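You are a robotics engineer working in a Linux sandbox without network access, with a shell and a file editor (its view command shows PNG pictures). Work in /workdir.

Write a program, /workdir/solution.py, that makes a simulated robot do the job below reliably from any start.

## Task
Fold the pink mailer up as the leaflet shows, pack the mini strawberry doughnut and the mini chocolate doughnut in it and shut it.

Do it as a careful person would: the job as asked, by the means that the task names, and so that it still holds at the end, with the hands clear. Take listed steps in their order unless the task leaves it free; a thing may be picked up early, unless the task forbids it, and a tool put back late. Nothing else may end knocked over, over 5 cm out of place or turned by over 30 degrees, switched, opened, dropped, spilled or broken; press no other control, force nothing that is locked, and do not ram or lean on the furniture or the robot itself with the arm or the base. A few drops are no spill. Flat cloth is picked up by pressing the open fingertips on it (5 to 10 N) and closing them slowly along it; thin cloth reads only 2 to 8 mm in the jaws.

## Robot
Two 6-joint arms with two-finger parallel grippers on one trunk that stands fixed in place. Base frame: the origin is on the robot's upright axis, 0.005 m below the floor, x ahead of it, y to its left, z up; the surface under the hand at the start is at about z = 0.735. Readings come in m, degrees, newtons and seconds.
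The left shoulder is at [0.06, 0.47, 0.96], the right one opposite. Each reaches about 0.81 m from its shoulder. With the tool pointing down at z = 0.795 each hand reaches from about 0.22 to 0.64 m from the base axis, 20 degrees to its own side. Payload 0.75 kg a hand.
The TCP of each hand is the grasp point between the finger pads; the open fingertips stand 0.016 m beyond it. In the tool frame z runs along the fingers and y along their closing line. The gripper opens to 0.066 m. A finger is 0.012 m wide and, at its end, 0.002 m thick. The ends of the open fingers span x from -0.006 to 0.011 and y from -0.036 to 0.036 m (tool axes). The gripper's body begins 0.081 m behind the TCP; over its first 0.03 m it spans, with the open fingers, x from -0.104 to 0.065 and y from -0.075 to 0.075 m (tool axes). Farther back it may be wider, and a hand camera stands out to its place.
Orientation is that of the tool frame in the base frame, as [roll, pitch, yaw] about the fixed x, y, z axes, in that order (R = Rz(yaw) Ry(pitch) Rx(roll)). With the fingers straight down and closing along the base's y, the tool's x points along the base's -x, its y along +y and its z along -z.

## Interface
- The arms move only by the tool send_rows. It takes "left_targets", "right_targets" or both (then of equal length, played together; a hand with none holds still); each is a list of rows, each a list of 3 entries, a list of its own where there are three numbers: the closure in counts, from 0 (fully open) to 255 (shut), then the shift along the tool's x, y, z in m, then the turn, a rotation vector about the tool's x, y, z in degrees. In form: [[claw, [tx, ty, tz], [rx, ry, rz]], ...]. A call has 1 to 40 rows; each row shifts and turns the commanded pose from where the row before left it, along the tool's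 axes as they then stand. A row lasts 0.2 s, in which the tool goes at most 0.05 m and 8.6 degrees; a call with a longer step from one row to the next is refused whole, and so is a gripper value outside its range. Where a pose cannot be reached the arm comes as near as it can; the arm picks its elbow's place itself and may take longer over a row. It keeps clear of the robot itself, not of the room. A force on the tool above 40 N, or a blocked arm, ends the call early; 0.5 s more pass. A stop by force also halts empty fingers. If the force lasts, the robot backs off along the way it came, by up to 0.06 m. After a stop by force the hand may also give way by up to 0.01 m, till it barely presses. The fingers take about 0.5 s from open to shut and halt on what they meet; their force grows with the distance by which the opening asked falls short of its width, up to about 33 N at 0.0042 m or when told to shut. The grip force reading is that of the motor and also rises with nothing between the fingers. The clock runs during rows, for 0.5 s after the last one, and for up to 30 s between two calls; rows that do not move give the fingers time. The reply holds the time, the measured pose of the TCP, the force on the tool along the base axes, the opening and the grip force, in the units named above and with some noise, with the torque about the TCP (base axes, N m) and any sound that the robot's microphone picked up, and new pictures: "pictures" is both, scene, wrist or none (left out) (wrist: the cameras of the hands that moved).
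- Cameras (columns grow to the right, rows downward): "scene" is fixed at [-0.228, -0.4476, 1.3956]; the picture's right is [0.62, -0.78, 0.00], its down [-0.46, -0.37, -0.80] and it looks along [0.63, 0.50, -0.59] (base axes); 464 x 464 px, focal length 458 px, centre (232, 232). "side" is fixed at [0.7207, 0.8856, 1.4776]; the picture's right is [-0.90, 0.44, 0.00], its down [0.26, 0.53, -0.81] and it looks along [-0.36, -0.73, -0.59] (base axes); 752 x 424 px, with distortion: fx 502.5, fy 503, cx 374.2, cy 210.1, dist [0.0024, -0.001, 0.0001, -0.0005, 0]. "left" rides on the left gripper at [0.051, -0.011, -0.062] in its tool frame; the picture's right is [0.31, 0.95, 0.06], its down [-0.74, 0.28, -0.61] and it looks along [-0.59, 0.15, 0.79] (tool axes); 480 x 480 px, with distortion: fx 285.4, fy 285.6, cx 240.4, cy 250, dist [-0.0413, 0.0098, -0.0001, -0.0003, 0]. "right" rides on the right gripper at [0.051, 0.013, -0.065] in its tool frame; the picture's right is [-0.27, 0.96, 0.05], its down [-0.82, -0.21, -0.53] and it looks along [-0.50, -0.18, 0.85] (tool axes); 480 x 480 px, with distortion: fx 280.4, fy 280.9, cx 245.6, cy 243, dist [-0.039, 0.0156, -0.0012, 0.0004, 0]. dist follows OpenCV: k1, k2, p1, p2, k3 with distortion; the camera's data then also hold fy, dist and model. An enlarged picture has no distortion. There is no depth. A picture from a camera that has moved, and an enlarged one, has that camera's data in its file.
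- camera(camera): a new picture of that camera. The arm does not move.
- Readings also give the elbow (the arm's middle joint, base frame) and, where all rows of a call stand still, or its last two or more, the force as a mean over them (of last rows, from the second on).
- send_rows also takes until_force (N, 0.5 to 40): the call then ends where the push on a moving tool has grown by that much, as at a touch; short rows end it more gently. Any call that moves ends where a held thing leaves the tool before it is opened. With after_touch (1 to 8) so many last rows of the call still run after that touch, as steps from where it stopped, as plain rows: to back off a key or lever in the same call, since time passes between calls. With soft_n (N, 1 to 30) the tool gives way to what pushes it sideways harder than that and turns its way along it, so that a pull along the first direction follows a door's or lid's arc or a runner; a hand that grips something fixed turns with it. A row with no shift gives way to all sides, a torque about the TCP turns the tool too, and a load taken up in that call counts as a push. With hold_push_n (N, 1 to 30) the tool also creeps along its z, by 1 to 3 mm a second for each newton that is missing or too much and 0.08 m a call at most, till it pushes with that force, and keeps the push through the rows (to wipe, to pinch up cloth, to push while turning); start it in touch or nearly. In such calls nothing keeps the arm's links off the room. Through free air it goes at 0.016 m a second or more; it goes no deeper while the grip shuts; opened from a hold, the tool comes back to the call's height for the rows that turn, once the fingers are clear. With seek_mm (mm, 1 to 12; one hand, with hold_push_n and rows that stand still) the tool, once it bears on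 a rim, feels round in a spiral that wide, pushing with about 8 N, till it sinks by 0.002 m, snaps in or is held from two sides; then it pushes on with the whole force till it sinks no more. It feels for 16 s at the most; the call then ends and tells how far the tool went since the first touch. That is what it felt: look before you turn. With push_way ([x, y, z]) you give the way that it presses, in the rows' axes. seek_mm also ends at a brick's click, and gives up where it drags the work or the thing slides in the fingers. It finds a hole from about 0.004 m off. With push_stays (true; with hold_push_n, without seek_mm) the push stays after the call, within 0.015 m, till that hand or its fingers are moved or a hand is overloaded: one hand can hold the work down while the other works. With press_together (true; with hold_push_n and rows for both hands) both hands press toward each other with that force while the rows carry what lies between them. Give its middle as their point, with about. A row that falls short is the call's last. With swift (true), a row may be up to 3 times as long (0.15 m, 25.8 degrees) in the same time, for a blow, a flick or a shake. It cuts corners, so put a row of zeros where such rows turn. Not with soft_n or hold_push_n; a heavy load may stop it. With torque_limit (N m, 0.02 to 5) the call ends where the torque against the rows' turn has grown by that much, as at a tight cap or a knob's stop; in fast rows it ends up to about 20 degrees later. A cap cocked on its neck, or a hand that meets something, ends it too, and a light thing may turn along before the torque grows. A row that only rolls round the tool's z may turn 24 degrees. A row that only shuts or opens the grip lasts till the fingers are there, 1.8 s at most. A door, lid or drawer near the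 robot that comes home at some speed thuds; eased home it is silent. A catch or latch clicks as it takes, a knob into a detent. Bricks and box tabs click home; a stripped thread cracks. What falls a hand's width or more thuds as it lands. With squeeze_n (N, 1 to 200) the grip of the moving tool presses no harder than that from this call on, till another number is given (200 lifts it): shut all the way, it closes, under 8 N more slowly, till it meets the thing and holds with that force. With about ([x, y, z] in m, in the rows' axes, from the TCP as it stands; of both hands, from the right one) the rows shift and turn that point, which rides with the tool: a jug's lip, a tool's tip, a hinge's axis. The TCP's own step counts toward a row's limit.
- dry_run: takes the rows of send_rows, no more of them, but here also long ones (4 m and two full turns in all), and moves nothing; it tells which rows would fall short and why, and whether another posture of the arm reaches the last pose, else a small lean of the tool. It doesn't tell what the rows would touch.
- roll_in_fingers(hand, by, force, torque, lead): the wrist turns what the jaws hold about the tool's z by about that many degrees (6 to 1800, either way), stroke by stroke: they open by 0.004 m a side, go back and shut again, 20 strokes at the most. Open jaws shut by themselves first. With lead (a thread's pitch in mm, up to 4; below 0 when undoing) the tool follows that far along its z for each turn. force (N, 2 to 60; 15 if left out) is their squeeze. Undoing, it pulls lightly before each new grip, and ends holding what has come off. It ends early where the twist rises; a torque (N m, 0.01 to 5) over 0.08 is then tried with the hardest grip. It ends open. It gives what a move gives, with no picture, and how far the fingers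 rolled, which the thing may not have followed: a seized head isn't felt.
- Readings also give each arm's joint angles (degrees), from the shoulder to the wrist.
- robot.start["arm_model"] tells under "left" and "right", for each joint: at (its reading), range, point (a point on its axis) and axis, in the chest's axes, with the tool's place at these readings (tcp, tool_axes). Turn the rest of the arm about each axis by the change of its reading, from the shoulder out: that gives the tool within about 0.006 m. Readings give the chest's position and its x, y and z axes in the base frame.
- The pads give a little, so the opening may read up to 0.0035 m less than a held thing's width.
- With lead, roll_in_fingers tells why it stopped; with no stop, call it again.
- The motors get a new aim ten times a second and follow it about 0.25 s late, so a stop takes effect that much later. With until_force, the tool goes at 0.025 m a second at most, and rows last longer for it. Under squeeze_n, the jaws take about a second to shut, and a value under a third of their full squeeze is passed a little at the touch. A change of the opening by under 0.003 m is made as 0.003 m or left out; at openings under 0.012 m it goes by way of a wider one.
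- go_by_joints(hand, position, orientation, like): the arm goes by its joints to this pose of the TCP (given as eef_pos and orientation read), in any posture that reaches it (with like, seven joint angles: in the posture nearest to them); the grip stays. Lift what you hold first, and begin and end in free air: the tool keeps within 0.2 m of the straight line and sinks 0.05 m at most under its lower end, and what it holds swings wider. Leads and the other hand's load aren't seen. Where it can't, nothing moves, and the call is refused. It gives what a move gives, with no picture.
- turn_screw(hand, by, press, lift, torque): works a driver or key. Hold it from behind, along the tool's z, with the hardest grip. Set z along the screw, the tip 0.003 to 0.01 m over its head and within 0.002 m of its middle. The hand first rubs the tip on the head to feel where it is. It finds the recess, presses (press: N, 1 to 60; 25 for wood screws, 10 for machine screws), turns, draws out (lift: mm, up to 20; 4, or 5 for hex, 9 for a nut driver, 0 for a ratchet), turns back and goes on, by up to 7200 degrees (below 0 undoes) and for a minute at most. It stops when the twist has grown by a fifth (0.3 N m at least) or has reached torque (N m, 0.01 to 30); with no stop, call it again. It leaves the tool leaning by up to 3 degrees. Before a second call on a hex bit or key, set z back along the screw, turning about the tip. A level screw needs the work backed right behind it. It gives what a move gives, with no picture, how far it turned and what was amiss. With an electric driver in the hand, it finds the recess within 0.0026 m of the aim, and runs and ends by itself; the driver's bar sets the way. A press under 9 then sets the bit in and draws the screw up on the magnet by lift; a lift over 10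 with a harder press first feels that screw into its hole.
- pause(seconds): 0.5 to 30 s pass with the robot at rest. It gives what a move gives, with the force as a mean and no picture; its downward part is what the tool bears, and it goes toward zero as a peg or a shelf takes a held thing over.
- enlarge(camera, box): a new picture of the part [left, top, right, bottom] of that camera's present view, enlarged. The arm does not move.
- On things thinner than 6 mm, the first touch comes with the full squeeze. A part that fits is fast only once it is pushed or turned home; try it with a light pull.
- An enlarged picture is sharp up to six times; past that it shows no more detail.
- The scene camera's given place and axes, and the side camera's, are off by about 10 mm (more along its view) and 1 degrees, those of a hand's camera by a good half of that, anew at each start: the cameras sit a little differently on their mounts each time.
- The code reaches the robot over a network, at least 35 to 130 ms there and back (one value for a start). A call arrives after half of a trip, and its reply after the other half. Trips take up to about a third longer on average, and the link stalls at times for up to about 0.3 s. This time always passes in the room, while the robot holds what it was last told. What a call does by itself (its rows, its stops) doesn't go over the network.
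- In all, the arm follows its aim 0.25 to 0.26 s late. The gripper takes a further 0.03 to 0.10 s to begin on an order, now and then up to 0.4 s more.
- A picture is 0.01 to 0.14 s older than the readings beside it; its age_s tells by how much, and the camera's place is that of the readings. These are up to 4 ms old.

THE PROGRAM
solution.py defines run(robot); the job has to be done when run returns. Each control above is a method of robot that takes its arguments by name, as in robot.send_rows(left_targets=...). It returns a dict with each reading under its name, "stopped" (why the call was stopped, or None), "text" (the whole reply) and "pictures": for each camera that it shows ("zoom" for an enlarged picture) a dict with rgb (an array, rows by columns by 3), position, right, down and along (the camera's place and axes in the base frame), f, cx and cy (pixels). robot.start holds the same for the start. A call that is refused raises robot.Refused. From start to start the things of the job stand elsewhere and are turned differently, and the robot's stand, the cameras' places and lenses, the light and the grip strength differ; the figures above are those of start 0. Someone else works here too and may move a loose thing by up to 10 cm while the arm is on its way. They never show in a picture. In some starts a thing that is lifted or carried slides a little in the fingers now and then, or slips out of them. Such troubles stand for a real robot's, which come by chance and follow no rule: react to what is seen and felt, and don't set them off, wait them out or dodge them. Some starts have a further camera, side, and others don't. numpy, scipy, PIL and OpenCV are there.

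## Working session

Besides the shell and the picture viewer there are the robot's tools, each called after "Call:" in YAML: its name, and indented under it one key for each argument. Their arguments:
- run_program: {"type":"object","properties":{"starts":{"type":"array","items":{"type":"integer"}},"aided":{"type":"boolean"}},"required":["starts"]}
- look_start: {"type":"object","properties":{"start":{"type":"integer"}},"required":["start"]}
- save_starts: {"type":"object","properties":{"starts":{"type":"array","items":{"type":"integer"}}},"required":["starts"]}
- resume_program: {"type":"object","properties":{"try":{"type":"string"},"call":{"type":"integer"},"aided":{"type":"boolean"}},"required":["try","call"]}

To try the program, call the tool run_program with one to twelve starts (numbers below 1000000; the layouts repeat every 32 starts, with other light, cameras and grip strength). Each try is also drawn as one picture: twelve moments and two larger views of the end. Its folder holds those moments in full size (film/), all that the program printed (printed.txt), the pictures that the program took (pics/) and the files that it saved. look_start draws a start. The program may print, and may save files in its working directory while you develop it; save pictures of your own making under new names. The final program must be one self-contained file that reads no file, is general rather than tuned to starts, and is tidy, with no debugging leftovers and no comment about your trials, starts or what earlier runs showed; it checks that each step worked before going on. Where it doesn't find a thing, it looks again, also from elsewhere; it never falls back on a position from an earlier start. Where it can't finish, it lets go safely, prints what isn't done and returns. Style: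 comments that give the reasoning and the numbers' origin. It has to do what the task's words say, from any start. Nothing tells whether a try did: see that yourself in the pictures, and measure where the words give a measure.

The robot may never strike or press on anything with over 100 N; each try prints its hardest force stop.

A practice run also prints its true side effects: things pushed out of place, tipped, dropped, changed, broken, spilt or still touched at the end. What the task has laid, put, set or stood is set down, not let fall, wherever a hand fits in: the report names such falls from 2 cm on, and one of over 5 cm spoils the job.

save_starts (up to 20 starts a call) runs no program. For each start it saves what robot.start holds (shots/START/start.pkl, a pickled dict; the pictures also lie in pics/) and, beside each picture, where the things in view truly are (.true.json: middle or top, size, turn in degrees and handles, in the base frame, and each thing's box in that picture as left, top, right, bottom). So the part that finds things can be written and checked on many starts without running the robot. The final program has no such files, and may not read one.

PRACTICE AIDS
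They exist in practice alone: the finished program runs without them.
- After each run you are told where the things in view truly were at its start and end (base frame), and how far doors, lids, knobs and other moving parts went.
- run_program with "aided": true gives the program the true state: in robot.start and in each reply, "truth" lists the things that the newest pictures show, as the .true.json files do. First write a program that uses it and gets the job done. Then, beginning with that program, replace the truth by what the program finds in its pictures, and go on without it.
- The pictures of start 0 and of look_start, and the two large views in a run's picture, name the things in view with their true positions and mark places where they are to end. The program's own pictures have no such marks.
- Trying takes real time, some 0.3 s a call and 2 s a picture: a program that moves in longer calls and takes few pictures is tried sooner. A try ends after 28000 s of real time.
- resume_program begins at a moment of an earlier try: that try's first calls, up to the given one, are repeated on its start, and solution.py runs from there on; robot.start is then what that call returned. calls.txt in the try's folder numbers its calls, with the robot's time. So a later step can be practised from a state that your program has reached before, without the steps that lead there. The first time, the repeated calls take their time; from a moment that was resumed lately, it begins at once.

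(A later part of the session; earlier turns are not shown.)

```bash
cd /workdir && cat src/h_plan.py dev/hooks.py dev/x.py dev/go dev/mk dev/last dev/v.py dev/env.py dev/mock.py dev/plan32.py dev/sub.py dev/dry.py
```

```text
# ---------------------------------------------------------------- the order of the work

WORK_X = 354  # here the hands clear both the robot's plate and the leaflet


def near_blank(points, places, gap):
    """Whether points are that near the flat blank at any of the places."""
    distance = cv2.distanceTransform(np.pad(CHART < 0, 100, constant_values=1).astype(np.uint8), cv2.DIST_L2, 5)
    return np.any([sample(distance, frame_at(place).inverse()(points)[:, 1::-1] + 400, outside=1e3) < gap
                   for place in places], axis=0)


class Plan(Job):
    """Chooses where to work, and goes through the steps, each until it is seen to be done."""

    def get_bearings(self):
        for stations in (SURVEY, SURVEY, WIDER_SURVEY + SURVEY):
            try:
                self.doughnuts = self.find_doughnuts(2, self.find_and_calibrate(stations))
                break
            except Trouble as trouble:
                print("Looking again:", trouble)
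        else:
            raise Trouble("the things of the job are not found")
        _, y, z, _ = self.mailer.place
        self.place = vec(WORK_X, np.clip(0.4 * y, -60, 60), z, 0)
        # The walls are worked from the side with more table, unless the leaflet is close on that side.
        gaps = {s: leaflet_gap(self.rig.leaflet, frame_at(self.place)([(215, s * v, 130) for v in (150, 250, 350)])).min()
                for s in (1, -1)}
        self.side = max(gaps, key=lambda s: (min(gaps[s], 30), s * y))

    def flat_place(self):
        """The work place, drawn back as far as the flat lid needs to stay off the leaflet."""
        place = self.place.copy()
        place[0] = np.clip(self.mailer.place[0], 260, 310)
        while place[0] > 230 and leaflet_gap(self.rig.leaflet, frame_at(place)(EDGE_POINT)).min() < 15:
            place[0] -= 5
        return place

    def in_the_way(self, points):
        """Whether a doughnut there would be met by the blank or a low hand: their swept areas, widened by 30 mm."""
        def within(place, u_to, v_from, v_to):
            u, v, _ = frame_at(place).inverse()(points).T
            return (u < u_to) & (self.side * v > v_from) & (self.side * v < v_to)

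        met = within(self.place, 80, -430, 430) | within(self.place, 128, -352, 352) | within(self.place, 235, -175, 270)
        if self.mailer.angles["back"] < 25:
            flat = self.flat_place()
            met |= near_blank(points, [flat], 35) | within(flat, 170, 0, 312)
        return met

    def parking_spot(self, doughnut, blocked):
        """The nearest free spot of the table within easy reach, if possible one that stays free."""
        def with_margin(test):
            return np.any([test(spots + 9 * way) for way in (X, -X, Y, -Y)], axis=0)

        spots = table_grid((420, 0, doughnut.p[2]), (160, 520), 10).reshape(-1, 3)
        x, y, _ = self.rig.leaflet.inverse()(spots).T
        free = (x > -350) & (x < 120) & (y > self.table_sides[0] + 50) & (y < self.table_sides[1] - 50)
        free &= (leaflet_gap(self.rig.leaflet, spots) > 42) & ~with_margin(blocked)
        free &= np.linalg.norm((spots - self.nearer_arm(doughnut.p).shoulder)[:, :2], axis=1) < 575
        for other in self.doughnuts:
            free &= (np.linalg.norm(spots - other.p, axis=1) > 100) | (other is doughnut)
        if not free.any():
            raise Trouble("there is no room to put a doughnut aside")
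        cost = np.linalg.norm(spots - doughnut.p, axis=1) + 300 * with_margin(self.in_the_way)
        return spots[free][cost[free].argmin()]

    def look_again(self, index):
        """A doughnut as it lies now; it may have been moved."""
        doughnut = self.look_at_doughnut(self.doughnuts[index].p)
        if doughnut:
            self.doughnuts[index] = doughnut
            return doughnut
        self.doughnuts = self.find_doughnuts(len(self.doughnuts))
        raise Trouble("a doughnut has been moved")

    def clear_the_way(self, blocked):
        def troublesome():
            return [i for i, d in enumerate(self.doughnuts) if blocked(d.p[None])[0] or not self.grasp_for(d, [15])]

        def move_one(_):
            index = troublesome()[0]
            doughnut = self.look_again(index)
            spot = self.parking_spot(doughnut, blocked)
            self.put_aside(doughnut, spot)
            self.doughnuts.append(doughnut._replace(p=spot))
            self.look_again(-1)
            self.watch(self.nearer_arm(spot))

        self.achieve("the doughnuts are out of the way", lambda: not troublesome(), move_one, tries=6)

    def lies_at(self, place, slack):
        return bool(np.all(np.abs(self.mailer.place - place) < slack * vec(8, 20, 1, 3)))

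    def achieve(self, what, done, act, tries=3):
        for attempt in range(tries):
            if done():
                return
            try:
                act(attempt)
            except Trouble as trouble:
                print("Trying again:", trouble)
                self.let_go()
                self.see(*[name for name, angle in self.mailer.angles.items() if angle > 10])
        if not done():
            raise Trouble("it is not so that " + what)

    def let_go(self):
        for arm in sorted(self.at_work, key=lambda arm: np.linalg.norm(arm.now.force)):
            hand = self.hands(arm.side)[0]
            self.withdraw(hand, max(25, hand.width() + 10) if hand.width() > 0.8 else None)

    def set_out(self):
        def slide(_):
            sweep = np.linspace(self.mailer.place, flat, 8)
            self.clear_the_way(lambda points: near_blank(points, sweep, 35))
            self.see()
            self.slide_to(flat)

        flat = self.flat_place()
        self.achieve("the blank lies square before the robot", lambda: self.lies_at(flat, 2), slide, tries=4)
        self.clear_the_way(self.in_the_way)
        self.see()


# ================= DEV HOOKS
import pickle, traceback, copy
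np.set_printoptions(suppress=True,linewidth=200,precision=1,legacy='1.25')
TN={'front wall':'front','back wall':'back','lid':'lid','tuck flap':'flap'}
for _a,_s in(('left',1),('right',-1)):
    for _c,_d in(('front ear','front ear'),('back ear','back ear'),('outer wall','outer'),('wall top','top'),('inner wall','inner'),('lid wing','wing')): TN[_a+' '+_c]=(_d,_s)
def short(k): return k if isinstance(k,str) else 'LR'[k[1]<0]+{'front ear':'fe','back ear':'be','outer':'o','top':'t','inner':'i','wing':'w'}[k[0]]
_out=[]
def log(*a):
    if not _out: _out.append(open('log.txt','w'))
    print(*a,file=_out[0],flush=True)
HBOX={'rail':((-27,23),(-75,75),(-127,-97)),'cam':((42,63),(-22,22),(-97,-77)),'brk':((-106,-62),(-25,25),(-160,-110)),'body':((-37,33),(-35,35),(-236,-127))}
def hand_cloud(w):
    P=[];N=[]
    for s in range(10,98,6):
        for a in(-1,0,1):
            for b in(-1,1):
                for t in(0,1): P.append((a*(5+.27*s),b*(w/2+t*min(2+.37*s,28)),-s)); N.append('fing%d'%s)
    for n,B in HBOX.items():
        g=np.stack(np.meshgrid(*[np.linspace(a,b,2+int(abs(b-a)/10)) for a,b in B]),-1).reshape(-1,3); P+=list(g); N+=[n]*len(g)
    return np.array(P,float),np.array(N)
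def card_dist(m,P):
    out={}
    for n,T in m.panel_poses().items():
        L=T.inverse()(P); O=np.array(PANELS[n].outline,float); A=O[None]; D=np.roll(O,-1,0)[None]-A; d=L[:,None,:2]-A
        t=np.clip((d*D).sum(2)/(D*D).sum(2),0,1); e=np.linalg.norm(d-t[...,None]*D,axis=2).min(1)
        with np.errstate(all='ignore'): ins=(((d[...,1]<0)!=(d[...,1]<D[...,1]))&(d[...,0]<D[...,0]*d[...,1]/D[...,1])).sum(1)%2==1
        out[n]=np.hypot(e*~ins,L[:,2]-1.35)
    return out
class Proxy:
    def __init__(s,robot,n=0): s.r=robot; s.n=n; s.start=robot.start; s.Refused=robot.Refused; s.T={}; s.fresh=set(); s.take(robot.start)
    def take(s,r):
        for t in r.get('truth') or []: s.T[t['name']]=t; s.fresh.add(t['name'])
    def __getattr__(s,k):
        f=getattr(s.r,k)
        def g(**kw):
            r=f(**kw); s.n+=1
            if k in('send_rows','go_by_joints'): s.fresh=set()
            if r.get('pictures'): s.take(r)
            ex=[l for l in r['text'].split('\n') if l and not l.startswith(('t:','left_','right_','chest','left joints','right joints','stops so far'))] if k=='send_rows' else []
            if ex: log('  >>#%d'%s.n,' / '.join(ex)[:200])
            return r
        return g
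def true_state(px,m):
    T=px.T; b=T['pink mailer']; A=[(0,0)];B=[b['centre'][:2]]
    for n,k in TN.items():
        t=T.get('pink mailer '+n)
        if t and 'pink mailer '+n in px.fresh: m.angles[k]=t['now']
    z=Mailer((0,0,0,0)); z.angles=m.angles; PP=z.panel_poses(); A=[];B=[]
    for n,k in TN.items():
        if 'pink mailer '+n in px.fresh and (isinstance(k,str) or k[0] in('outer','top','inner')): A.append(PP[k]((*PANELS[k].pivot,1.35))[:2]); B.append(T['pink mailer '+n]['pivot'][:2])
    if 'pink mailer' in px.fresh: A.append((0,0)); B.append(b['centre'][:2])
    A=np.array(A);B=np.array(B)*1e3; y0=b['yaw']+90
    x=least_squares(lambda x:np.r_[(A@turn(Z,x[2])[:2,:2].T+x[:2]-B).ravel(),(x[2]-y0)*('pink mailer' in px.fresh)],[*m.place[:2],y0]).x
    m.place[[0,1,3]]=x
def fmt(m,px=None,prev=None):
    return '(%.1f %.1f %.1f)'%tuple(m.place[[0,1,3]])+(' tilt%d'%px.T['pink mailer']['tilt'] if px and px.T['pink mailer']['tilt'] else '')+' '+' '.join('%s=%.0f'%(short(k),v) for k,v in m.angles.items() if abs(v-(prev[k] if prev else 0))>=1.5)
def cp(m): n=Mailer(m.place); n.angles=dict(m.angles); return n
def pack_view(v): return (v.arm.side,v.raw)
class Dev:
    """mixin: logs truth beside vision, saves views"""
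    RESCUE=True; QUIET=False
    def mock(s): return s.rig.robot.mock
    def aided(s): return not s.mock() and bool(s.rig.robot.T)
    def truth(s):
        px=s.rig.robot
        if not hasattr(s,'tm'): s.tm=Mailer(s.mailer.place); s.shown=dict.fromkeys(PANELS,0.); s.gauge=None
        for c in s.fixed:
            if sum('pink' in n for n in px.fresh)<17: px.camera(camera=c)
        if sum('pink' in n for n in px.fresh)>=3: true_state(px,s.tm)
        if s.gauge is None: s.gauge=(s.mailer.place.copy(),s.tm.place.copy())
        m=cp(s.tm); G=frame_at(s.gauge[0])*frame_at(s.gauge[1]).inverse(); m.place=vec(*G(m.place[:3]),m.place[3]+s.gauge[0][3]-s.gauge[1][3]); return m
    def note(s,tag,*hands,zoom=None):
        if s.mock(): return
        px=s.rig.robot; H=['e%s w%.1f'%((h.measured().p-h.pose().p).round(),h.width()) for h in hands]
        if not s.aided() or s.QUIET: return log(' %s#%d'%(tag,px.n),*H)
        m=s.truth(); log(' %s#%d'%(tag,px.n),*H,'|',fmt(m,px,s.shown))
        s.shown.update({k:v for k,v in m.angles.items() if abs(v-s.shown[k])>=1.5})
        if zoom: s.zoom(*([] if zoom==1 else zoom))
    def zoom(s,cams=('scene','side'),at=(0,0,60),hw=190):
        for cn in cams:
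            if cn not in s.fixed or s.mock(): continue
            cam=s.fixed[cn]; d=s.mailer.frame()(at)/1e3-cam['position']; z=d@cam['along']
            c=np.array([d@cam['right']/z*cam['f']+cam['cx'],d@cam['down']/z*cam['f']+cam['cy']]); w=hw/1e3/z*cam['f']; H,W=cam['rgb'].shape[:2]
            s.rig.robot.enlarge(camera=cn,box=[max(0,c[0]-w),max(0,c[1]-w),min(W,c[0]+w),min(H,c[1]+w)])
    def picture(s,arm):
        r={**s.rig.reading,**s.rig.robot.camera(camera=arm.name)}; v=View(arm,r); s.taken.append((arm.side,r)); return v
    def dump(s,kind,**kw):
        arms={k:dict(a.__dict__,now=tuple(a.now)) for k,a in s.rig.arms.items()}; L=s.rig.leaflet
        pickle.dump(dict(kw,arms=arms,views=s.taken,leaflet=L and L.__dict__,result=s.mailer and s.mailer.__dict__,at_work=[a.side for a in s.at_work]),open('%s_%04d.pkl'%(kind,s.rig.robot.n),'wb')); s.taken=[]
    def find_and_calibrate(s,*a):
        try: r=super().find_and_calibrate(*a)
        finally: s.dump('cal')
        L=s.rig.leaflet; log('cal',s.mailer.place,'leaflet',L and (L.p.round(),np.degrees(np.arctan2(L.r[1,0],L.r[0,0])).round()))
        if s.aided(): s.truth()
        return r
    def look_at_doughnut(s,near):
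        d=super().look_at_doughnut(near); s.dump('nut',near=near,found=d and tuple(d)); log('nut',near[:2].round(),d and np.r_[d.p[:2],d.yaw].round()); return d
    def see(s,*unsure,**kw):
        if s.mock():
            for a in s.rig.arms.values():
                if a not in s.at_work: s.watch(a)
            return
        import sys; tag=sys._getframe(1).f_code.co_name; px=s.rig.robot; prior=cp(s.mailer); s.taken=[]; err=None
        try: super().see(*unsure,**kw)
        except Trouble as e: err=e
        t=s.truth() if s.aided() else None; fresh=[k for n,k in TN.items() if 'pink mailer '+n in px.fresh]
        s.dump('see',prior=prior.__dict__,unsure=unsure,kw=kw,truth=t and t.__dict__,fresh=fresh,tag=tag)
        if t:
            d=(s.mailer.place-t.place)[[0,1,3]]; da={k:s.mailer.angles[k]-t.angles[k] for k in fresh}
            log('%s#%d %.2f'%(tag,px.n,refit.share),fmt(t,px,s.shown),'ERR',d if abs(d).max()>1.2 else '',*['%s%+.0f'%(short(k),v) for k,v in da.items() if abs(v)>(4 if k[0] not in('top','inner') else 15)])
            s.shown.update({k:v for k,v in t.angles.items() if abs(v-s.shown[k])>=1.5})
            if s.RESCUE:
                if err or abs(d).max()>3: s.mailer.place[:]=t.place; log('  RESCUED')
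                s.mailer.angles.update({k:t.angles[k] for k,v in da.items() if abs(v)>4}); return
        else: log('%s#%d %.2f'%(tag,px.n,refit.share),fmt(s.mailer,None,getattr(s,'shown',None)),*['%s=%.0f'%(short(k),s.mailer.angles[k]) for k in unsure if 0]); s.shown=dict(s.mailer.angles)
        if err: raise err
    def save(s,name):
        px=s.rig.robot
        if s.mock(): return
        d=dict(s.__dict__,taken=[],at_work=[a.side for a in s.at_work]); d['rig']=({k:dict(a.__dict__,now=tuple(a.now)) for k,a in s.rig.arms.items()},s.rig.leaflet and s.rig.leaflet.__dict__)
        for k in('mailer','tm'):
            if k in d: d[k]=d[k].__dict__
        if 'doughnuts' in d: d['doughnuts']=[tuple(x) for x in d['doughnuts']]
        pickle.dump((d,px.n,px.T),open(name+'.pkl','wb')); log('SAVED',name,px.n)
def make_job(robot,state=None):
    mock=type(robot).__name__=='Mock'; px=robot if mock else Proxy(robot); px.mock=mock
    s=type('J',(Dev,Plan),{})(px); s.taken=[]
    if state:
        d,px.n,px.T=pickle.load(open('/workdir/runs/'+state+'.pkl','rb')); px.fresh=set(); arms,L=d.pop('rig'); s.rig.leaflet=L and Pose(**L)
        for k,a in arms.items(): s.rig.arms[k].__dict__.update(a,now=Step(*a['now']))
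        for k in('mailer','tm'):
            if k in d: m=Mailer((0,0,0,0)); m.__dict__.update(d[k]); d[k]=m
        if 'doughnuts' in d: d['doughnuts']=[Doughnut(*x) for x in d['doughnuts']]
        d['at_work']={s.rig.arms[k] for k in d['at_work']}; s.__dict__.update(d)
    else: s.fixed={k:v for k,v in robot.start['pictures'].items() if k in('scene','side')}
    if not mock or not robot.check: return s
    play=s.rig.play; last={a:a.now.q for a in s.rig.arms.values()}
    def checked(paths,**kw):
        import sys
        f=sys._getframe(1); free=f.f_code.co_name!='move'
        while f.f_code.co_name in('move','travel','shift','checked_sync','approach','watch','withdraw','see'): f=f.f_back
        tag='%s:%d'%(f.f_code.co_name,f.f_lineno); bad={}
        def worst(k,v,info):
            if k not in bad or v<bad[k][0]: bad[k]=(v,info)
        for arm,path in paths.items():
            o=s.rig.arms[-arm.side]; ob=o.tip(o.now.q).inverse()
            for st in path[::-2]:
                P,N=hand_cloud(st.width); W=arm.tip(st.q)(P); z=W[:,2]-s.mailer.place[2]; z[:36]=99
                if z.min()<4: worst('table',z.min(),N[z.argmin()])
                d=np.maximum(W[:,0]-168,W[:,2]-833)
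                if d.min()<15: worst('platform',d.min(),N[d.argmin()])
                if abs(st.q[4])<.2: worst('singular',abs(np.degrees(st.q[4])),'')
                k=P[:,2]<(-20 if free else -70); k&=free|~np.char.startswith(N,'fing')
                for n,d in card_dist(s.mailer,W[k]).items():
                    if d.min()<6 and (free or short(n) in('lid','flap','Lw','Rw')): worst('card',d.min(),short(n)+'/'+N[k][d.argmin()])
                L=ob(W)
                for n,B in HBOX.items():
                    B=np.array(B); d=np.maximum(B[:,0]-L,L-B[:,1]).max(1)
                    if d.min()<8 and o not in paths: worst('hands',d.min(),N[d.argmin()]+'/'+n)
        for arm,path in paths.items(): last[arm]=path[-1].q
        for k,(v,i) in bad.items(): log('!!',tag,arm.name,k,'%.0f'%v,i)
        if not kw.pop('dry',0): return play(paths,**kw)
    s.rig.play=checked
    return s
def dev_run(fn,robot,state=None):
    try: fn(make_job(robot,state))
    except Exception as e: log(' < '.join('%s:%d'%(f.name,f.lineno) for f in traceback.extract_tb(e.__traceback__)[:0:-1]),repr(e))
def pack2(j,v):
    d=j.look_again(0); j.pack(d,v*j.nearer_arm(d.p).side)
CHAIN=dict(found=lambda j:(j.get_bearings(),log('place',j.place,j.side,j.table_sides,j.flat_place())),out=lambda j:j.set_out(),
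 brought=lambda j:j.bring_to(j.place,j.side,101),front=lambda j:j.fold_wall('front',j.side,137),walls=lambda j:j.fold_wall('back',j.side,137),
 ears=lambda j:[j.fold_ear(w,k,156) for k in(j.side,-j.side) for w in('back','front')],roll1=lambda j:j.roll_side(-j.side),roll2=lambda j:j.roll_side(j.side),
 square=lambda j:j.square_up(j.side,90),box=lambda j:j.seat_tabs(j.side),pack1=lambda j:pack2(j,38),pack2=lambda j:pack2(j,28),wing1=lambda j:j.fold_wing(j.side,163),wing2=lambda j:j.fold_wing(-j.side,163),
 tuck=lambda j:j.tuck_flap(j.side),end=lambda j:(j.press_shut(j.side),j.note('end',zoom=1)))
def chain(robot,state=None,until='end'):
    def exp(j):
        K=list(CHAIN)
        for k in K[K.index(state.split('/')[1])+1 if state else 0:K.index(until)+1]: CHAIN[k](j); j.save(k)
    dev_run(exp,robot,state)
#!/bin/sh
# dev/go "args of chain"
(cat /workdir/dev/x.py; echo "def run(robot): chain(robot,$1)") | /workdir/dev/mk
#!/bin/sh
# stdin = experiment; builds solution.py with dev hooks
cd /workdir; cat src/[a-y]_*.py dev/hooks.py - > solution.py; python3 -c "import ast;ast.parse(open('solution.py').read())"
#!/bin/sh
d=$(ls -d /workdir/runs/* | sort -V | tail -1); echo $d; sed 's/  */ /g; s/\[ /[/g; s/ \]/]/g; s/\. / /g; s/\.\]/]/g' $d/log.txt
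ls $d/pics/*zoom.png >/dev/null 2>&1 && python3 /workdir/dev/mont.py /workdir/pics/m.png ${1:-4} ${2:-400} $d/pics/*zoom.png; true
exec(open('/workdir/dev/env.py').read())
# v.py run which(truth/result/prior/none) n n n
run=sorted(glob.glob('/workdir/runs/%s*'%sys.argv[1]))[-1]; ims=[]
for n in sys.argv[3:]:
    D=load(glob.glob('%s/*_%04d.pkl'%(run,int(n)))[0])
    for v in D['views'][:2]:
        im=draw(D[sys.argv[2]],v) if sys.argv[2]!='none' else np.clip(v.rgb*1.2,0,255).astype('u1'); cv2.putText(im,n,(5,25),0,.8,(255,255,0),2); ims.append(im)
show(ims,min(len(ims),4 if len(ims)!=6 else 3),400 if len(ims)>2 else 480)
import sys,glob,pickle,time,json
for f in sorted(glob.glob('/workdir/src/[a-y]_*.py')): exec(compile(open(f).read(),f,'exec'))
np.set_printoptions(suppress=True,linewidth=200,precision=2)
def draw(m,v,sc=1,inner=True):
    im=cv2.resize(np.clip(v.rgb*1.2,0,255).astype('u1'),None,fx=sc,fy=sc); e=expected_edges(m,v,inner); f=find_edges(v,e,2)
    for p,k in zip(e.pixel,f): cv2.circle(im,tuple(((p+.5)*sc).astype(int).tolist()),1,(0,255,0) if np.isfinite(k) else (0,80,255),-1)
    return im
def show(ims,cols=4,size=None,out='/workdir/pics/m.png'):
    if size: ims=[cv2.resize(i,(size,size*i.shape[0]//i.shape[1]),interpolation=cv2.INTER_AREA) for i in ims]
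    ims=list(ims)+[ims[0]*0]*(-len(ims)%cols); cv2.imwrite(out,np.vstack([np.hstack(ims[i:i+cols]) for i in range(0,len(ims),cols)])[...,::-1])
def load_cal(run,verbose=False):
    D=pickle.load(open(f'/workdir/runs/{run}/cal.pkl','rb')); A={1:Arm('left',D['start']),-1:Arm('right',D['start'])}
    V={k:[View(A[s],r) for s,r in D[k]] for k in('survey','cal','nut')}; T={t['name']:t for k in V for s,r in D[k] for t in r['truth']}
    m=find_blank(V['survey'],730); M={}; S=[]
    for v in V['survey']+V['cal']:
        mm=fit(m,[v],unknowns(v.nudge,15,15,15,4,4,4),(45,35,25,15,8,4,3)); s=support(m,[v]); S.append('%d/%.0f'%(len(mm[v].panel),100*s))
        if s>.7: M.update(mm)
        v.nudge[:]=0
    calibrate(m,M)
    if verbose:
        print(run,m.place,T['pink mailer']['centre'],T['pink mailer']['foot_top_z'],*S); print(np.array([1.48*np.median(abs(misfit(m,v,e))) for v,e in M.items()]).round(1))
        for a in A.values(): print(np.degrees(a.q_error),a.base_error,a.camera_error)
    return m,V,T,A
def mk_mailer(d):
    if d is None: return None
    m=Mailer(d['place']); m.angles=dict(d['angles']); return m
def load(path):
    D=pickle.load(open(path if path[0]=='/' else '/workdir/runs/'+path+'.pkl','rb')); A={}
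    for k,a in D['arms'].items(): A[k]=Arm.__new__(Arm); A[k].__dict__.update(a,now=Step(*a['now']))
    D['arms']=A; D['raw']=D['views']; D['views']=[View(A[s],r) for s,r in D['views']]
    for k in('prior','truth','result'): D[k]=mk_mailer(D.get(k))
    return D
exec(open('/workdir/dev/env.py').read()); exec(compile(open('/workdir/dev/hooks.py').read(),'hooks','exec')); _out.append(sys.stdout)
class Mock:
    Refused=RuntimeError
    def __init__(s,start=12,check=True): s.start=pickle.load(open(f'/workdir/shots/{start}/start.pkl','rb')); s.check=check; s.rows=0
    def send_rows(s,**kw):
        for k in('left_targets','right_targets'):
            for r in kw.get(k,[]):
                s.rows+=1
                if np.linalg.norm(r[1])>.05 or np.linalg.norm(r[2])>8.6: raise RuntimeError('long row %s'%r)
        return s.start
    def go_by_joints(s,**kw): return s.start
def where(e): return '<'.join('%s:%d'%(f.name,f.lineno) for f in traceback.extract_tb(e.__traceback__)[:0:-1] if 'g_job' in f.filename or 'f_bench' in f.filename or 'h_' in f.filename)+' '+str(e)
def mock_job(place,start=12,check=True):
    j=make_job(Mock(start,check)); j.mailer=Mailer(place)
    for a in j.rig.arms.values(): j.watch(a)
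    return j
def steps(j,s):
    A=j.mailer.angles; F=j.mailer.frame
    return [lambda:j.fold_wall('front',s,137),lambda:j.fold_wall('back',s,137),lambda:A.update(back=68),
      *[lambda w=w,k=k:j.fold_ear(w,k,156) for k in(s,-s) for w in('back','front')],lambda:j.roll_side(-s),lambda:j.roll_side(s),lambda:(j.square_up(s,90),j.seat_tabs(s)),
      lambda:j.pack(Doughnut(F()((120,280,0)),20),38),lambda:j.pack(Doughnut(F()((120,-280,0)),40),-28),lambda:j.fold_wing(s,163),lambda:j.fold_wing(-s,163),lambda:(j.tuck_flap(s),j.press_shut(s))]
def try_steps(j,S):
    bad=[]
    for f in S:
        try: f()
        except (Trouble,RuntimeError) as e:
            bad.append(where(e)); j.at_work.clear(); r=j.rig.robot.send_rows; j.rig.robot.send_rows=lambda **k:j.rig.robot.start; o=_out[0]; _out[0]=open('/dev/null','w')
            for a in j.rig.arms.values(): j.watch(a)
            j.rig.robot.send_rows=r; _out[0]=o
    return bad
Hand.measured=Hand.pose; Hand.width=lambda s:max(s.arm.now.width,50 if sys._getframe(1).f_code.co_name!='travel' else 0)
exec(open('/workdir/dev/mock.py').read())
import builtins
def print(*a,**k):
    if 'Trying' not in str(a[0]): builtins.print(*a,**k)
    elif str(a[1])[:40] not in ev: ev.append(str(a[1])[:40])
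D=pickle.load(open('/workdir/dev/lay2.pkl','rb'))
for s in ([int(a) for a in sys.argv[1:]] or range(32)):
    place,L,nuts,top=D[s]; j=mock_job(place,s,check=False); j.rig.leaflet=Pose(**L); j.table_sides=(-420,420); ev=[]
    j.find_and_calibrate=lambda st:None; j.find_doughnuts=lambda n,o=None:[Doughnut(*x) for x in nuts]
    j.look_at_doughnut=lambda p:min(j.doughnuts,key=lambda d:np.linalg.norm(d.p-p))
    pa=j.put_aside; j.put_aside=lambda d,sp:(ev.append('%s>%s'%(d.p[:2].round(),sp[:2])),pa(d,sp))
    sl=j.slide_to; j.slide_to=lambda p:(ev.append('slide%s'%(p-j.mailer.place)[[0,1,3]].round()),sl(p))
    j.get_bearings()
    def pack():
        for v in (38,28): d=j.doughnuts.pop(0); j.pack(d,v*j.nearer_arm(d.p).side)
    S=steps(j,j.side); S[10:12]=[pack]
    bad=try_steps(j,[j.set_out,lambda:j.bring_to(j.place,j.side,101)]+S)
    print(s,j.side,' '.join(ev).replace('. ',' ').replace('.]',']').replace('  ',' '),*['\n    '+b for b in bad[:2]])
def sub(f,*pairs):
    p='/workdir/'+f; s=open(p).read()
    for a,b in zip(pairs[::2],pairs[1::2]):
        if s.count(a)!=1: print('!!!! count',s.count(a),a[:70]); continue
        s=s.replace(a,b)
    open(p,'w').write(s)
def cut(f,a,b,new):
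    p='/workdir/'+f; s=open(p).read(); i=s.index(a); k=s.index(b,i+1) if b else len(s); open(p,'w').write(s[:i]+new+s[k:])
exec(open('/workdir/dev/mock.py').read())
s=open('/workdir/solution.py').read(); exec(s[s.index('def dev_run'):]); run(Mock())
```

```bash
cd /workdir && ls keep pics runs/063_start25 runs/051_start12 | head -100; cat runs/063_start25/log.txt | cut -c1-220; cat dev/h4.py
```

```text
keep:
e_job_old.py
h2.py
h3.py
h4.py
hooks_old.py
src

pics:
all_scene_a.png
all_side_a.png
leaf.png
m.png
top.png

runs/051_start12:
calls.txt
film
film.png
log.txt
pics
printed.txt
solution.py
tucked.pkl

runs/063_start25:
box.pkl
calls.txt
end.pkl
film
film.png
log.txt
nut_0612.pkl
nut_0643.pkl
pack1.pkl
pack2.pkl
pics
printed.txt
see_0562.pkl
see_0569.pkl
see_0584.pkl
see_0606.pkl
see_0637.pkl
see_0668.pkl
see_0677.pkl
see_0699.pkl
see_0708.pkl
see_0730.pkl
see_0737.pkl
see_0773.pkl
see_0788.pkl
see_0810.pkl
solution.py
square.pkl
tuck.pkl
wing1.pkl
wing2.pkl
 squared#545 e[-7. -3. -5.] w0.0 | (358.6 -19.4 -2.2) tilt4 front=91 back=89
square_up#562 0.71 (359.4 -19.0 -1.9)  ERR  Lo-7 Ro-7
SAVED square 562
seat_tabs#569 0.71 (360.0 -18.2 -1.1) tilt1 Rt=95 Ri=84 ERR [-0.1 -4.5  0.2] Rt-15
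  RESCUED
 eased#576 e[ 1. -0. -1.] w2.6 | (358.9 -17.7 -0.9) front=85
ease_front#584 0.74 (358.4 -17.6 -0.7) front=89 ERR [-0.3 -1.3 -0.2] Ro-8
 seated#590 e[-2. -1. -2.] w45.4 e[ 0.  1. -2.] w46.1 | (360.0 -18.7 -2.1) Lt=91 Li=89
seat_tabs#606 0.73 (360.4 -18.8 -1.9)  ERR 
SAVED box 606
nut [502. 171.] [502. 171. 267.]
 picked#618 e[ 0. -0. -0.] w53.8 | (360.3 -18.9 -2.0) 
 in#625 e[-0. -1.  0.] w53.8 | (360.3 -18.8 -1.9) 
pack#637 0.77 (359.6 -19.0 -2.1)  ERR 
SAVED pack1 637
nut [ 506. -297.] [ 505. -297.    0.]
 picked#649 e[-1. -1. -2.] w50.6 | (359.7 -19.0 -2.1) 
 in#656 e[-1. -1. -0.] w50.6 | (358.4 -19.2 -2.5) 
pack#668 0.75 (355.8 -19.3 -2.2)  ERR  flap+4 Lo-8
SAVED pack2 668
fold_wing#677 0.56 (356.3 -19.2 -2.3) tilt1  ERR  flap+5 Lo-7
fold_wing#699 0.74 (356.1 -18.9 -2.5) Rw=98 ERR 
SAVED wing1 699
fold_wing#708 0.65 (357.2 -19.1 -2.4) tilt1  ERR 
fold_wing#730 0.73 (355.7 -19.5 -1.6) Lw=98 ERR 
SAVED wing2 730
tuck_flap#737 0.61 (356.0 -19.5 -1.6) Lt=95 Li=84 ERR [ 0.9 -3.8 -0.4]
  RESCUED
 tuck#744 e[-1. -1.  0.] w1.9 e[-3. -1. -1.] w37.8 | (356.6 -18.8 -1.1) lid=11 flap=97
 tuck#747 e[-1. -0. -3.] w1.9 e[-3. -1. -2.] w37.8 | (357.2 -18.4 -0.3) lid=44 flap=103
 tuck#750 e[ 0. -0.  0.] w2.2 e[-4. -2. -2.] w37.8 | (355.6 -18.4 -0.5) tilt1 Lw=101
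 tuck#753 e[-1. -0.  4.] w3.5 e[-4. -2. -2.] w37.8 | (354.4 -18.3 -0.8) flap=97 Lw=110
 released#761 e[-4. -1. -3.] w37.4 | (359.9 -16.6 0.7) front=91 back=91 lid=36 flap=60 Lw=100
tuck_flap#773 0.74 (359.7 -15.7 -0.3) Lw=98 ERR 
SAVED tuck 773
 down#779 e[-0.  1. -0.] w0.0 | (309.8 -7.4 25.7) lid=85
press_shut#788 0.47 (309.8 -7.4 25.7) flap=57 ERR [ 49.4  -8.6 -25.8] lid+5 flap+33
  RESCUED
 pressed#794 e[ 6. -0. -1.] w0.0 e[-2. -5.  4.] w0.0 | (316.8 -5.0 29.2) flap=67
press_shut#810 0.84 (309.3 -8.4 28.3) lid=53 flap=56 ERR [-0.1 -1.3 -0.2]
 end#812 | (309.3 -8.4 28.3) 
SAVED end 814
def pack(j,side,v,dip):
    near,far=j.hands(side); p=nut(j,side); r=aim(-90,90,-90,10)
    pick(j,near,p,r); near.move(To(p+85*Z),pace=10); r2=aim(-90,dip,-90,10); q=vec(3,v,0)
    near.move(To((5,110,88)),To(q+88*Z,r2),pace=12); near.move(To(q+(CARD+5+(90-dip)*.35)*Z),pace=5); j.note('in',near)
    near.move(To(width=min(66,near.width()+8)),dwell=.6,squeeze_n=200); near.shift(-r2[:,2]*90); near.move(To((0,240,130),r),pace=25); log('nut',nut(j,side))
def Tlid(b,l=0): return crease('back',b)*crease('lid',l)
def hold_lid(j,far):
    T=Tlid(j.mailer.angles['back'],j.mailer.angles['lid']); r=T.r@aim(90+50,0,90); p=T((197,-60,CARD/2))
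    far.travel(To(p-r[:,2]*140,r,40),flipped=True); far.move(To(p),pace=12); far.move(To(width=0),dwell=.8); T=crease('back',4)*far.pose(); far.move(To(T.p,T.r)); j.note('lid held',far)
def wing(j,side,peak=163):
    near,far=j.hands(side); hold_lid(j,far); j.see(); L=Tlid(j.mailer.angles['back'],j.mailer.angles['lid'])
    def E(a,k=1,d=42,off=0):
        T=L*crease(('wing',1),a); c=np.radians(a)
        return To(T((168,WING_V+d,-5*abs(np.cos(c))-1.3*np.sin(c)-off)),aim(-85+a/10,15,-90),0,T.r@Z*1.7*k)
    near.travel(E(0,0,130,14)); near.move(E(0,0,70,12),pace=20); near.move(E(0,0,42,10),E(0,0))
    near.move(*[E(a) for a in np.linspace(10,90,7)],pace=6); j.note('wing',near)
    near.move(*[E(a) for a in np.linspace(100,peak,6)],pace=6,dwell=5); j.note('over',near)
    near.move(*[E(a,(a-90)/70) for a in np.linspace(peak,90,5)]); j.mailer.angles['wing',side]=90; park(near)
    unhold(j,far)
def strip(j,far):
    r=aim(90,28,180); far.travel(To((0,-150,110),r,55)); far.move(To((0,-90,95))); far.move(To((0,-89,78.5)),To(force=(0,0,-12)),pace=3); j.note('strip',far); j.see()
def shut(j,side):
    near,far=j.hands(side); b0=j.mailer.angles['back']; l0=j.mailer.angles['lid']
    strip(j,far)
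    def F(b,l,f,w=0,back=0,force=NO_FORCE):
        T=Tlid(b,l)*crease('flap',f); r=T.r@aim(-90+10,0,90); return To(T((FLAP_U+22,69,CARD/2))-back*r[:,2],r,w,force)
    near.travel(F(b0,l0,0,40,100)); near.move(F(b0,l0,0,40),pace=12); near.move(F(b0,l0,0),dwell=.8); j.note('flap',near)
    near.move(*[F(b0,l0,f) for f in np.linspace(10,98,8)]); j.note('folded',near); j.mailer.angles.update(back=0)
    near.move(*[F(68,l,98) for l in np.linspace(l0+8,45,5)]); j.note('lid',near)
    near.move(*[F(68,l,98) for l in np.linspace(52,76,4)],pace=5); j.note('lid',near)
    near.move(F(76,76,98,force=-2*X),F(88,68,103,force=-3*X),pace=4,dwell=3); j.note('in',near)
    near.move(F(88,71,103,force=(-2,0,-5))); j.note('rim',near,zoom=1); j.save('tucked'); j.mailer.angles.update(back=86,lid=70,flap=100)
    far.shift((0,-10,20)); j.note('let go',near)
    def P(b,l,off=0,f=NO_FORCE): 
        T=Tlid(b,l); return To(T((FLAP_U-14,-10,-3-off)),aim(90,50,90),0,f)
    far.move(To((0,-120,150)),pace=20); far.travel(P(86,70,40)); far.move(P(86,70,5)); far.move(P(86,71,0,-2*Z),pace=3); j.note('touch',far)
    p=near.pose(); near.move(To(force=NO_FORCE),To(p.p+(-4,0,2),width=12),dwell=.6); near.shift(-p.r[:,2]*80); j.note('out',far)
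    far.move(P(88,88,0,-2*Z),P(89,91,0,-4*Z),pace=4); j.note('down',far)
    strip(j,j.hands(-side)[1])
    far.move(P(90,92,0,(-3,0,-6)),dwell=6); j.note('pressed',far)
    far.shift((0,0,40)); park(far); j.note('up'); near.shift((0,10,20)); park(near); j.note('end',zoom=1)
```

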